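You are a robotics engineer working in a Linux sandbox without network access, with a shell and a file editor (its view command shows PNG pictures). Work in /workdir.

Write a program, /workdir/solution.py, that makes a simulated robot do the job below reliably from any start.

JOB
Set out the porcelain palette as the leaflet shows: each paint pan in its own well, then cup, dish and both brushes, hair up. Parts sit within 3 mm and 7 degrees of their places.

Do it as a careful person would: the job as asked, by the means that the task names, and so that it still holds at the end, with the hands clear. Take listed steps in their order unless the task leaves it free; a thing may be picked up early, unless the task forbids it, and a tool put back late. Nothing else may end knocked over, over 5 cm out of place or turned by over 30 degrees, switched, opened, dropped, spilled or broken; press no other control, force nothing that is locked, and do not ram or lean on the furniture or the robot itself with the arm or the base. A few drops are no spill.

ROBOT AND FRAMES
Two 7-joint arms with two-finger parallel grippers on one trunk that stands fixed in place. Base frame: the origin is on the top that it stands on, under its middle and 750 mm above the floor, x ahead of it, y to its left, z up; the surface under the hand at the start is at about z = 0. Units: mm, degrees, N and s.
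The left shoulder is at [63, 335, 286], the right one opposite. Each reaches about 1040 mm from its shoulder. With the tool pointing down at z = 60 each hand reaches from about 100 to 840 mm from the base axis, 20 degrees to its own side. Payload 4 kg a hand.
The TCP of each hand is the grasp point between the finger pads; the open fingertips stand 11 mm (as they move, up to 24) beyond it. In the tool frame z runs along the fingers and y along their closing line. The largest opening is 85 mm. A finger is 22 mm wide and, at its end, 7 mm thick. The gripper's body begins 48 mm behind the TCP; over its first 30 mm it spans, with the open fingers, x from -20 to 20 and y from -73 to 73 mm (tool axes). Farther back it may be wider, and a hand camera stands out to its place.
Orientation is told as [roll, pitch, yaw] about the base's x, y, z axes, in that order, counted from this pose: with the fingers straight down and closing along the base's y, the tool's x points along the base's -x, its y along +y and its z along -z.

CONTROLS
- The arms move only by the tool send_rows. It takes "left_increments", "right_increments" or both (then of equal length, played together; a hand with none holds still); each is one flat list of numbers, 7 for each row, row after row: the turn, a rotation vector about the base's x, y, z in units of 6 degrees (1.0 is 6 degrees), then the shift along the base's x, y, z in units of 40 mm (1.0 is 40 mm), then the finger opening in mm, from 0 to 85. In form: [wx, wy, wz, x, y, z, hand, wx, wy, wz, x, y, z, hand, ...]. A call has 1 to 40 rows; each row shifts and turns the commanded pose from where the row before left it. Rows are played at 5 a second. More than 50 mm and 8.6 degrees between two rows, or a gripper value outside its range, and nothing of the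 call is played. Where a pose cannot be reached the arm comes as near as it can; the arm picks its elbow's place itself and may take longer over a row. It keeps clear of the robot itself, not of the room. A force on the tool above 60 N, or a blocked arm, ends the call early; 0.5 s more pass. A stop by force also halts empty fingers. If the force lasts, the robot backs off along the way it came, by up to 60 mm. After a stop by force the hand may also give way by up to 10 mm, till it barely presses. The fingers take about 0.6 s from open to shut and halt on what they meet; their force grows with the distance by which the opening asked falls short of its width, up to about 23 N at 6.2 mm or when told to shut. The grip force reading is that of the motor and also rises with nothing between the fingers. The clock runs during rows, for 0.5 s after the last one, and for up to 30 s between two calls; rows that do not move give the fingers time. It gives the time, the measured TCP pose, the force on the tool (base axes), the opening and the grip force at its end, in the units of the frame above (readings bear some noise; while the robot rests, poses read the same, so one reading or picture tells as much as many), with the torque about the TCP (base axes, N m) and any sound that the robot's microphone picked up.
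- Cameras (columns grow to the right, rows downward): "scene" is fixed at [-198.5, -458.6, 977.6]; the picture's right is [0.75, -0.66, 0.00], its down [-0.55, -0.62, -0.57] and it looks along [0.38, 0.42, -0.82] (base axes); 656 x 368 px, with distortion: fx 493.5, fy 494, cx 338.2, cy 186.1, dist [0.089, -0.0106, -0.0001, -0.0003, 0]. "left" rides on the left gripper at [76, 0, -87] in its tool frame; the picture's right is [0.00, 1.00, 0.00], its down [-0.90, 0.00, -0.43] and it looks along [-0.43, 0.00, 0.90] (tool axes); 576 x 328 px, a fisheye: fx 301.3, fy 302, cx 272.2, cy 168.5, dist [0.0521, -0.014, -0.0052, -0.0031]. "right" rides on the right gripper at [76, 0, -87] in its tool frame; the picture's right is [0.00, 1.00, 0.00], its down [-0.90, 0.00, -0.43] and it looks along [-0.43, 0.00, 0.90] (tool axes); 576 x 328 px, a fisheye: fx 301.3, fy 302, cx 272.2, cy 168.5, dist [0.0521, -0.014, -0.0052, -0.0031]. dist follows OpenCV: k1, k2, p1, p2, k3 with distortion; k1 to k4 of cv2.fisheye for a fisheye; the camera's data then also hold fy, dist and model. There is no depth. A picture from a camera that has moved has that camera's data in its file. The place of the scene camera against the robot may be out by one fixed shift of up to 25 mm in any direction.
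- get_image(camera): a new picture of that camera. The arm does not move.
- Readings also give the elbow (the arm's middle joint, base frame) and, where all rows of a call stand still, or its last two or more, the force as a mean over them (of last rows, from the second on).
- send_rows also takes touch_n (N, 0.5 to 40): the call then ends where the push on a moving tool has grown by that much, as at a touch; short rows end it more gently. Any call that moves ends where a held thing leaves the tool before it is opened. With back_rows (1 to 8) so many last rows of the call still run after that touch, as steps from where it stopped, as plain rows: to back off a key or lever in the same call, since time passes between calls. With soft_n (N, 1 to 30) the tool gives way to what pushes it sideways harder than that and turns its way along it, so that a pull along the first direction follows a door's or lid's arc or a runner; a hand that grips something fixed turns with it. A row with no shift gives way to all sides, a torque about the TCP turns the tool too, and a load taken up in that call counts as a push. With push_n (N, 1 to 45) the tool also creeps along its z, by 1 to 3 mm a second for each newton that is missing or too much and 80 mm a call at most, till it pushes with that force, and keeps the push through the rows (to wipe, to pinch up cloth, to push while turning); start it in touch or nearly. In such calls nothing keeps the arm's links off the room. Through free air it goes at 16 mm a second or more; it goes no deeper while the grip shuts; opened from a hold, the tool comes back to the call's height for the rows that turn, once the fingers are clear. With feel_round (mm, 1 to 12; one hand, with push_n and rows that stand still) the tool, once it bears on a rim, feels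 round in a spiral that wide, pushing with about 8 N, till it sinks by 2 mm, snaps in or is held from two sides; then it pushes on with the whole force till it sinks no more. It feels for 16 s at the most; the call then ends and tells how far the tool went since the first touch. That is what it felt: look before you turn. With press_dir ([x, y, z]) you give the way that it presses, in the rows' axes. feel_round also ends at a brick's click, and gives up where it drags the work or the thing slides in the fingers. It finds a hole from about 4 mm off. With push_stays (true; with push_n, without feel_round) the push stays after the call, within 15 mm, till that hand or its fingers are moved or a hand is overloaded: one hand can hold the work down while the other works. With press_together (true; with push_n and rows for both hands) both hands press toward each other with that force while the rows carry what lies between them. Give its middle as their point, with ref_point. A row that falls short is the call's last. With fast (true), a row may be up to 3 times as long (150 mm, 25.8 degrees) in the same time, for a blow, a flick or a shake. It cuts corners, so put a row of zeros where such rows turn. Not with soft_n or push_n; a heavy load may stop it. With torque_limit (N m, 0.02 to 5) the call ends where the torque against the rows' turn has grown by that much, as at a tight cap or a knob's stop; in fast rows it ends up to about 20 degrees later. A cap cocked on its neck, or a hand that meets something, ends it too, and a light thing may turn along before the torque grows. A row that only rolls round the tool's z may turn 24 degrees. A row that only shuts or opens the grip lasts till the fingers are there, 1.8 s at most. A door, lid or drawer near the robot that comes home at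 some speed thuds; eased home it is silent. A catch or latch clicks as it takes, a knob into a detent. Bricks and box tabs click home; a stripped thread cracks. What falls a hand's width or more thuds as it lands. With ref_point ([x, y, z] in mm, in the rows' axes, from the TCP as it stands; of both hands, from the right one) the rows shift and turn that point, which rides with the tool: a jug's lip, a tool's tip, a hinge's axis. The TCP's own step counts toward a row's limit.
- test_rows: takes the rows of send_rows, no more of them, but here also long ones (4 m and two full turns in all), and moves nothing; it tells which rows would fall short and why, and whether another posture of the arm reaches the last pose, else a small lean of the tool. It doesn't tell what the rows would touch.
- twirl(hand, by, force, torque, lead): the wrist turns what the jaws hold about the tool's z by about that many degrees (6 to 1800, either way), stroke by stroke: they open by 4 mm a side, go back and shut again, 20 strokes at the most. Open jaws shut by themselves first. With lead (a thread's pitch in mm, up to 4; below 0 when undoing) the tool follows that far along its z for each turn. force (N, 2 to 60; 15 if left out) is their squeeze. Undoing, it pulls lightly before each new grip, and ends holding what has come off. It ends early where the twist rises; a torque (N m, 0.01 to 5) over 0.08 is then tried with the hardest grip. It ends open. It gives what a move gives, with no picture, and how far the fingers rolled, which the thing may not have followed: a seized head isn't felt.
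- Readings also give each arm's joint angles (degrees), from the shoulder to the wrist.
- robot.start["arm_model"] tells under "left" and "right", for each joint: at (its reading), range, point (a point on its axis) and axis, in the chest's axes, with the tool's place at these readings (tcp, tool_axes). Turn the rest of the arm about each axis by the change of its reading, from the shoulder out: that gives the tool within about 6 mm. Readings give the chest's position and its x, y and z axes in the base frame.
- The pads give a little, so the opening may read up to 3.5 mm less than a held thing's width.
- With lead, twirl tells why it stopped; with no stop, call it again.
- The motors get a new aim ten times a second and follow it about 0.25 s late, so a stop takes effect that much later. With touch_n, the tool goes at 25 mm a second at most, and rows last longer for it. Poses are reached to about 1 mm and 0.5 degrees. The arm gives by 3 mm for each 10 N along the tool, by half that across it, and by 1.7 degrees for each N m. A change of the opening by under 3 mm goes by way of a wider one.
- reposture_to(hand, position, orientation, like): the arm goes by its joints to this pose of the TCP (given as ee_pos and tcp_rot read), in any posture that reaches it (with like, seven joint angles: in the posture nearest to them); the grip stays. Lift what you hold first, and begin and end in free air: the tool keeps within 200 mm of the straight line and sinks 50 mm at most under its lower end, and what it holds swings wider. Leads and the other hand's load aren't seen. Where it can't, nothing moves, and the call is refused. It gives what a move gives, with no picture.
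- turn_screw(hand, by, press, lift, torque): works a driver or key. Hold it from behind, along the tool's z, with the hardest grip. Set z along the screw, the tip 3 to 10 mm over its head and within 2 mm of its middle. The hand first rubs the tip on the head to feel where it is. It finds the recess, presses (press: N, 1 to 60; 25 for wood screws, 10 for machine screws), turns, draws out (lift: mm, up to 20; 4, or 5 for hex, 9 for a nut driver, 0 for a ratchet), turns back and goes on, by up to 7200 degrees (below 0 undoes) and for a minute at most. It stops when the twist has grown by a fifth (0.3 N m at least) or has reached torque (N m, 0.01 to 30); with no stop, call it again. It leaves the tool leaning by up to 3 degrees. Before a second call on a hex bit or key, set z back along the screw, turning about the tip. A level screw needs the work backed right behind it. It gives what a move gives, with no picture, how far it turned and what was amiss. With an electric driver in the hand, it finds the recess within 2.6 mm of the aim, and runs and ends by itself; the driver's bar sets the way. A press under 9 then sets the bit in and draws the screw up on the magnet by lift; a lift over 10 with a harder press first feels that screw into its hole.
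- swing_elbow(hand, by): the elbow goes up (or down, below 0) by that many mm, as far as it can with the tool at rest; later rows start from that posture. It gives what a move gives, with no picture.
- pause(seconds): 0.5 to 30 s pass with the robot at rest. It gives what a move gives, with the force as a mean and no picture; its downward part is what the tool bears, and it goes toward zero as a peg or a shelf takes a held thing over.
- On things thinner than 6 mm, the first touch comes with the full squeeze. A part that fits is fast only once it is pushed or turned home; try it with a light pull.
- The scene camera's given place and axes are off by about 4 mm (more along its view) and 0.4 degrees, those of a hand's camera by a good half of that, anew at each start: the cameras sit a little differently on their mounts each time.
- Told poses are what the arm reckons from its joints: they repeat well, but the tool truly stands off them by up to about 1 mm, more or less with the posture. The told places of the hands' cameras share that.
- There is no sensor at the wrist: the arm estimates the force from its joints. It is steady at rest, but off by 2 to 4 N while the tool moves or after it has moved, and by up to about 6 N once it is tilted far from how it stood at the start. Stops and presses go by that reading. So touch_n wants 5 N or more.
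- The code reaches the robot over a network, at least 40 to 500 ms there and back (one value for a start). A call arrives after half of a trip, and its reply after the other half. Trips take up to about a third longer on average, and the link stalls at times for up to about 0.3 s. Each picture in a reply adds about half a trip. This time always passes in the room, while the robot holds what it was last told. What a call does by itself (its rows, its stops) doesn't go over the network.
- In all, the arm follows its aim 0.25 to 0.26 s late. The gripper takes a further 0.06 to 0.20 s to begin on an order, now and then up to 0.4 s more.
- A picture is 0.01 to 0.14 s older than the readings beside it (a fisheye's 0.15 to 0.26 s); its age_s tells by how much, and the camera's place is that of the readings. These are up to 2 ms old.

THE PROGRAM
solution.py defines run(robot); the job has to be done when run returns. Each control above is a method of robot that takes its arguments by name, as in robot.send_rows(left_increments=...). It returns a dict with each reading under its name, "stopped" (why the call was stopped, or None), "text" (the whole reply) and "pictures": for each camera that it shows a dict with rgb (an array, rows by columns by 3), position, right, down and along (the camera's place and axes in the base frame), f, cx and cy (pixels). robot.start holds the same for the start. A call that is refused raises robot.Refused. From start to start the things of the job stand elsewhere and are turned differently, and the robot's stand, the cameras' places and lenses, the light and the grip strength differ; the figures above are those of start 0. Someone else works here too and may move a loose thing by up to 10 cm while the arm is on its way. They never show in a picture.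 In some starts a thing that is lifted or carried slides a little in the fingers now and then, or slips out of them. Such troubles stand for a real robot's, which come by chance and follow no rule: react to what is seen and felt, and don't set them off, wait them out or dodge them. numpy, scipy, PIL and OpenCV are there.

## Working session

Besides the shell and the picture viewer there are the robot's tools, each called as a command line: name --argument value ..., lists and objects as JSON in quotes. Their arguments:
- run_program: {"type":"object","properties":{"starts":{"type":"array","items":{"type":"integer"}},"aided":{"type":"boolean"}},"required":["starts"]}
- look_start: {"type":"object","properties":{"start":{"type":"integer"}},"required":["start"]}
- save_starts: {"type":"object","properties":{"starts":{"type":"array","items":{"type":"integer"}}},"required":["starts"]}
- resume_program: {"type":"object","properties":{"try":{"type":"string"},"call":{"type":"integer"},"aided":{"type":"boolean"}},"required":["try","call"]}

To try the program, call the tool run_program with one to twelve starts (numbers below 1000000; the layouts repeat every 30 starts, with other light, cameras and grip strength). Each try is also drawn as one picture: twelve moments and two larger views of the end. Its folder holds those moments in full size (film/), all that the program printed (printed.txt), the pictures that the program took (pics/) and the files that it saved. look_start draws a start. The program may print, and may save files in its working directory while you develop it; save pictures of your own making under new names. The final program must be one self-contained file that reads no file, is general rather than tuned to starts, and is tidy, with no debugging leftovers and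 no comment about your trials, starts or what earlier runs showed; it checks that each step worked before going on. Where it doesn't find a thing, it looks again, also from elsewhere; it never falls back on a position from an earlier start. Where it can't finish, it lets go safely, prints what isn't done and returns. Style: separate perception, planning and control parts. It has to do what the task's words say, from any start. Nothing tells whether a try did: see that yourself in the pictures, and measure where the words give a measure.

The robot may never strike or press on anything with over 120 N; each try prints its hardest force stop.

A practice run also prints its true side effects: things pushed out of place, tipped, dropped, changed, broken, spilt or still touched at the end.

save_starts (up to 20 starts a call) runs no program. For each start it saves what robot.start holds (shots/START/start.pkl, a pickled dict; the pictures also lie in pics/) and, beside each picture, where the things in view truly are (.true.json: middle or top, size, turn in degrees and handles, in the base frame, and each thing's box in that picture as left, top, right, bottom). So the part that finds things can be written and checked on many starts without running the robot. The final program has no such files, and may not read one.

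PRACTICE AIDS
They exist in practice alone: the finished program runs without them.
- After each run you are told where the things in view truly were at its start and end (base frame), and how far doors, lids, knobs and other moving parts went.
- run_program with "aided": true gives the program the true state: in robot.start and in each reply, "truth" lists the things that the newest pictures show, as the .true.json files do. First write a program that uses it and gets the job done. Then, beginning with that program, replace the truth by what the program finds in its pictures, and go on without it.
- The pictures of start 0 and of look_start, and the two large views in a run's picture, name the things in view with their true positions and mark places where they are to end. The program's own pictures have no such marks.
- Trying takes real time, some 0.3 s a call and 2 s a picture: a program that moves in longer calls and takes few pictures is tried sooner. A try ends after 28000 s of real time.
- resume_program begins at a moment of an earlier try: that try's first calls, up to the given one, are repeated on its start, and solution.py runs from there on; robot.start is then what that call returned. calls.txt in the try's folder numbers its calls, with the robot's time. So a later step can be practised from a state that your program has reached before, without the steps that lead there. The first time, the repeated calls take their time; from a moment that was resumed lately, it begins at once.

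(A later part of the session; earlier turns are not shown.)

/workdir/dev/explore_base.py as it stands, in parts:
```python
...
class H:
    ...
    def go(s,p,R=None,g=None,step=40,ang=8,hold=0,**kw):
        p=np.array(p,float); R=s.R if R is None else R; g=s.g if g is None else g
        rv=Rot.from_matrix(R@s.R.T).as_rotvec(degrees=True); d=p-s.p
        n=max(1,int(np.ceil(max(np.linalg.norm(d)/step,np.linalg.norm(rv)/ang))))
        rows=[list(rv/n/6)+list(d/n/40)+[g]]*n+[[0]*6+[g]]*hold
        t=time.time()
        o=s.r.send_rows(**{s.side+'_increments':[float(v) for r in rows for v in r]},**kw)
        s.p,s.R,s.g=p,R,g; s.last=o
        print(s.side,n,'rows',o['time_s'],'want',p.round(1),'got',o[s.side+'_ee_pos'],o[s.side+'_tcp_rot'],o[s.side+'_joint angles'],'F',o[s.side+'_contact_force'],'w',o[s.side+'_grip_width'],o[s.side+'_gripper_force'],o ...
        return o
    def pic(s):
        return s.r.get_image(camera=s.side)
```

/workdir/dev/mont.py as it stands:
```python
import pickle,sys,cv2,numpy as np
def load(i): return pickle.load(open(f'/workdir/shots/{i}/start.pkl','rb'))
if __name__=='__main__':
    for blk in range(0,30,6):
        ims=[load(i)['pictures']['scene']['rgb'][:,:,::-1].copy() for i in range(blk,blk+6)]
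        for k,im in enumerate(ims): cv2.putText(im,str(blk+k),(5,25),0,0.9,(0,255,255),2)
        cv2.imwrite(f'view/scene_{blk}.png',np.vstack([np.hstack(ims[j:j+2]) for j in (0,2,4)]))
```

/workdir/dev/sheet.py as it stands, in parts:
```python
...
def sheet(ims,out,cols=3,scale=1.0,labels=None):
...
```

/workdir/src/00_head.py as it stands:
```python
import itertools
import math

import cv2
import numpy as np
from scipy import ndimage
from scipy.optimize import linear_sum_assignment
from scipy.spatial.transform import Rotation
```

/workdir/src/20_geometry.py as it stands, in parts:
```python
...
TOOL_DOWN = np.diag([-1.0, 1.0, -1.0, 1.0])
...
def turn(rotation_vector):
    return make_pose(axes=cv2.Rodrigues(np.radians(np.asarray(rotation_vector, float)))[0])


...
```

View /workdir/view/a.png

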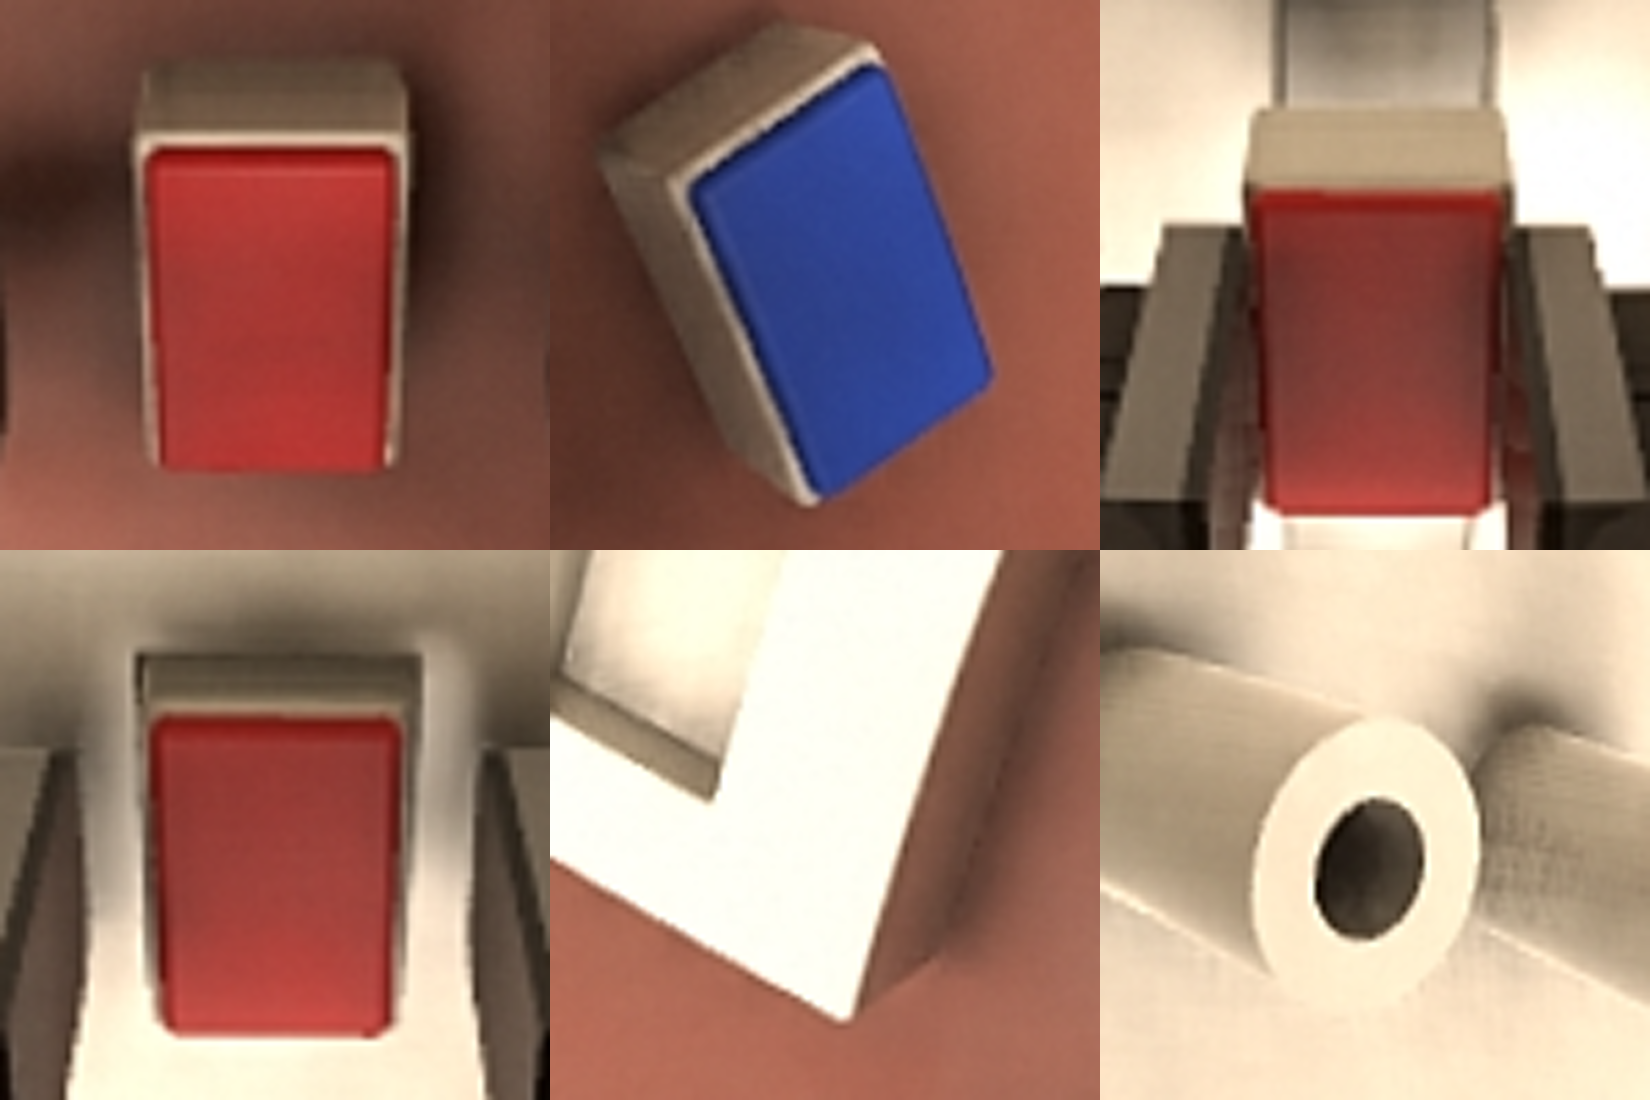

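View /workdir/view/b.png

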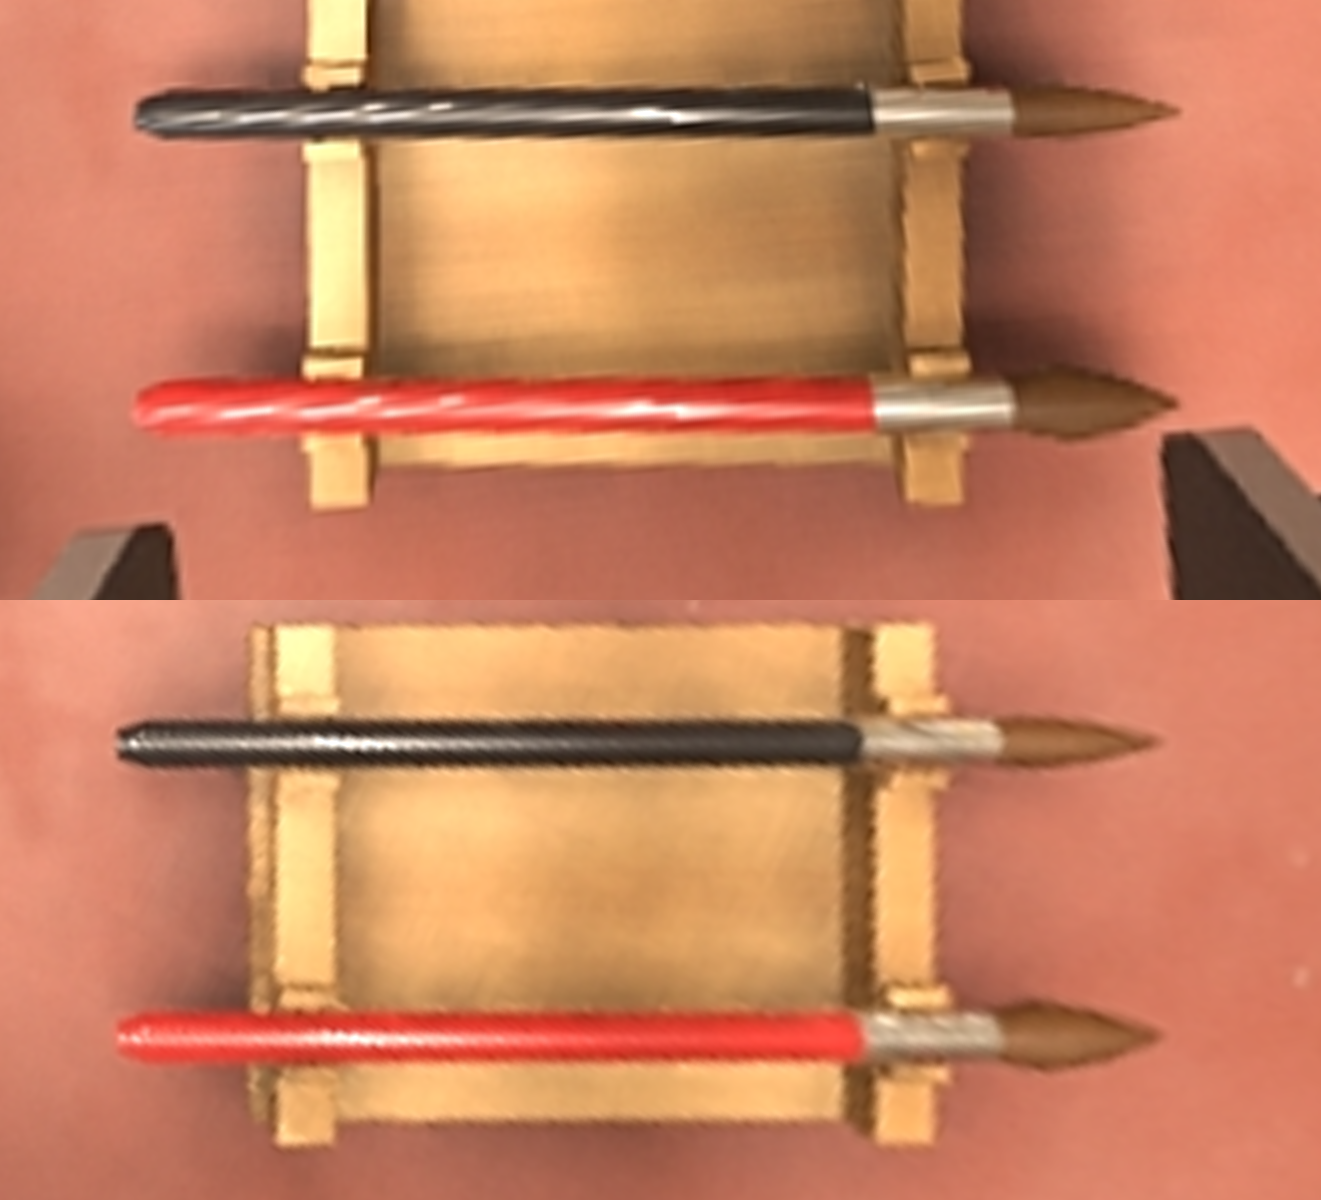

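```bash
cd /workdir; python3 - <<'E'
import sys; sys.path.insert(0,'dev')
from mont import load as ld; from sheet import sheet
import cv2,numpy as np
def proj(p,P):
    M=np.array([p['right'],p['down'],p['along']]).T; q=(P-p['position'])@M
    x=q[...,0]/np.maximum(q[...,2],1);y=q[...,1]/np.maximum(q[...,2],1);r2=x*x+y*y;k=p['dist']
    if p['model']=='fisheye':
        r=np.sqrt(r2)+1e-9;th=np.arctan(r);d=th*(1+k[0]*th**2+k[1]*th**4+k[2]*th**6+k[3]*th**8)/r
    else:
        r2=np.minimum(r2,1.2); d=1+k[0]*r2+k[1]*r2**2
    return np.stack([p['cx']+p['f']*x*d,p['cy']+p['fy']*y*d],-1).astype(np.float32)
ims=[];L=[]
for i in (4,11,14,18,10,9):
    p=ld(i)['pictures']['scene']
    Yg,Xg=np.meshgrid(np.arange(850,-850,-2.),np.arange(950,-150,-2.))
    uv=proj(p,np.stack([Xg,Yg,0*Xg],-1)); o=cv2.remap(p['rgb'][:,:,::-1],uv[...,0],uv[...,1],1)
    for x in range(-100,901,100): cv2.line(o,(0,(950-x)//2),(850,(950-x)//2),(255,200,0) if x%500 else (0,255,255),1)
    for y in range(-800,801,100): cv2.line(o,((850-y)//2,0),((850-y)//2,550),(255,200,0) if y%500 else (0,255,255),1)
    ims.append(o);L.append(i)
sheet(ims,'view/a.png',2,1,L)
E
```

```text
(no output)
```

View /workdir/view/a.png

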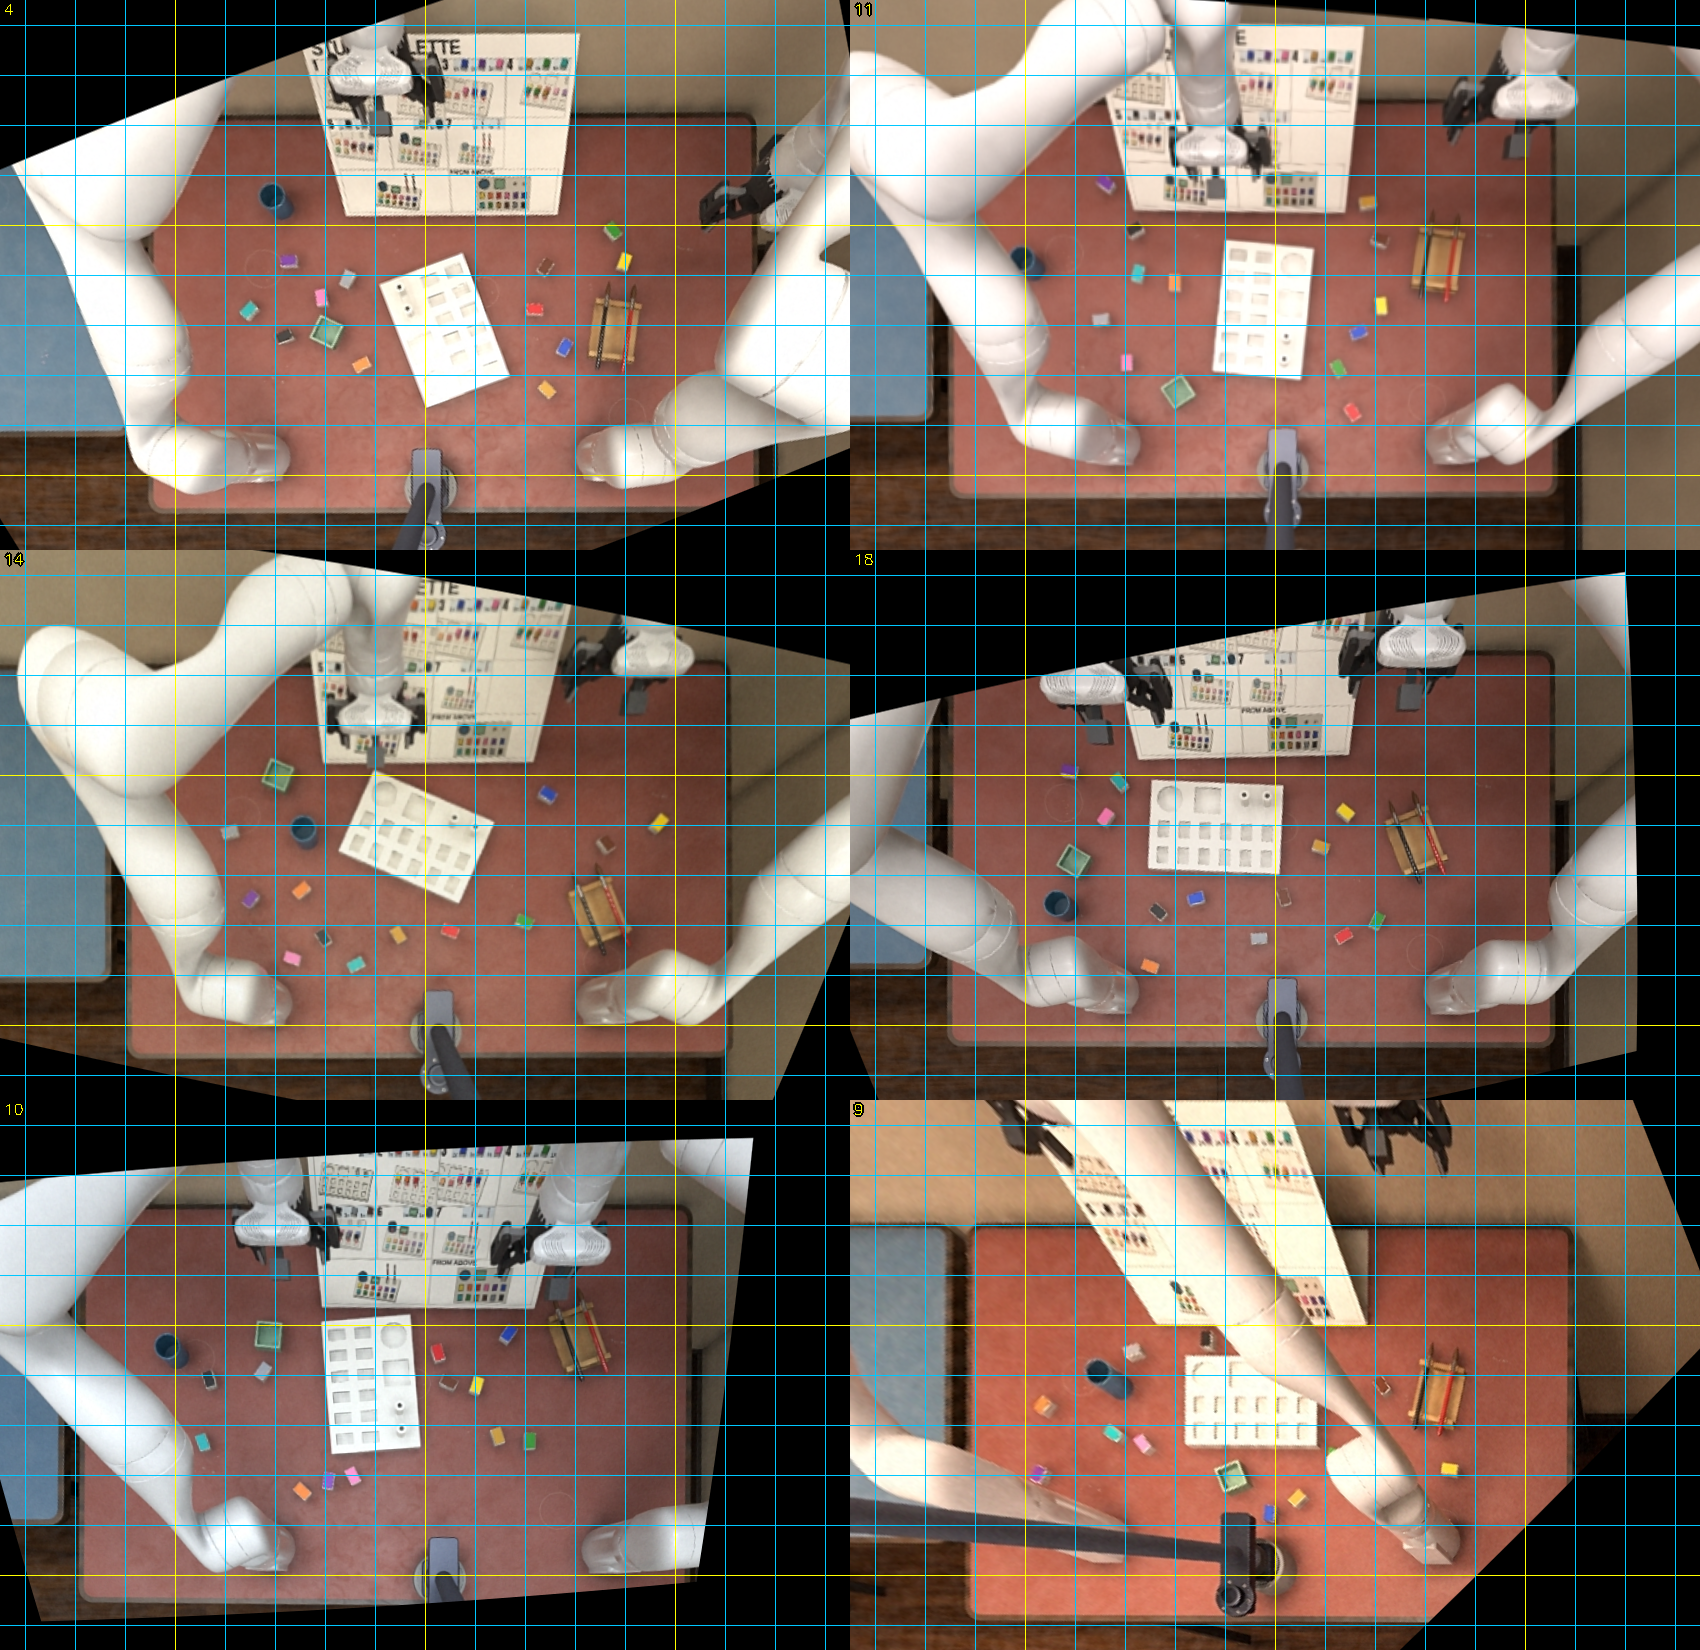

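```bash
cd /workdir; cat > dev/collect.py <<'E'
def tool(bearing,lean=0):
    return turn(Z*(bearing+180))@TOOL_DOWN@turn(Y*lean)
def run(robot):
    A={s:H(robot,s) for s in('left','right')}
    sg={'left':1,'right':-1}
    for s in sorted(A,key=lambda s:-sg[s]*A[s].p[1]):
        h=A[s]; h.go([h.p[0]-20,h.p[1],380]); h.go([400,sg[s]*330,420])
        R=tool(0)[:3,:3]
        o=robot.reposture_to(hand=s,position=[360,sg[s]*330,480],orientation=[0,0,180],like=[0,-5,0,85,0,100,0])
        h.p=np.array([360,sg[s]*330,480.]); h.R=R; print(o[s+'_joint angles'],o['time_s'])
    for s,h in A.items():
        k=sg[s]
        for x,y,z,b,l in((330,400,330,10,0),(500,340,330,0,0),(480,60,330,-20,0),(320,100,330,-40,0),(330,260,330,80,0)):
            h.go([x,k*y,z],tool(k*b,l)[:3,:3],hold=1); h.pic()
        h.go([360,k*330,480],tool(0)[:3,:3])
E
cat src/00_head.py src/20_geometry.py dev/explore_base.py dev/collect.py > solution.py; sed -i 's/^        print(s.side,n/        if o["stopped"] or np.linalg.norm(p-o[s.side+"_ee_pos"])>3: print(s.side,n/' solution.py
```

```text
(no output)
```

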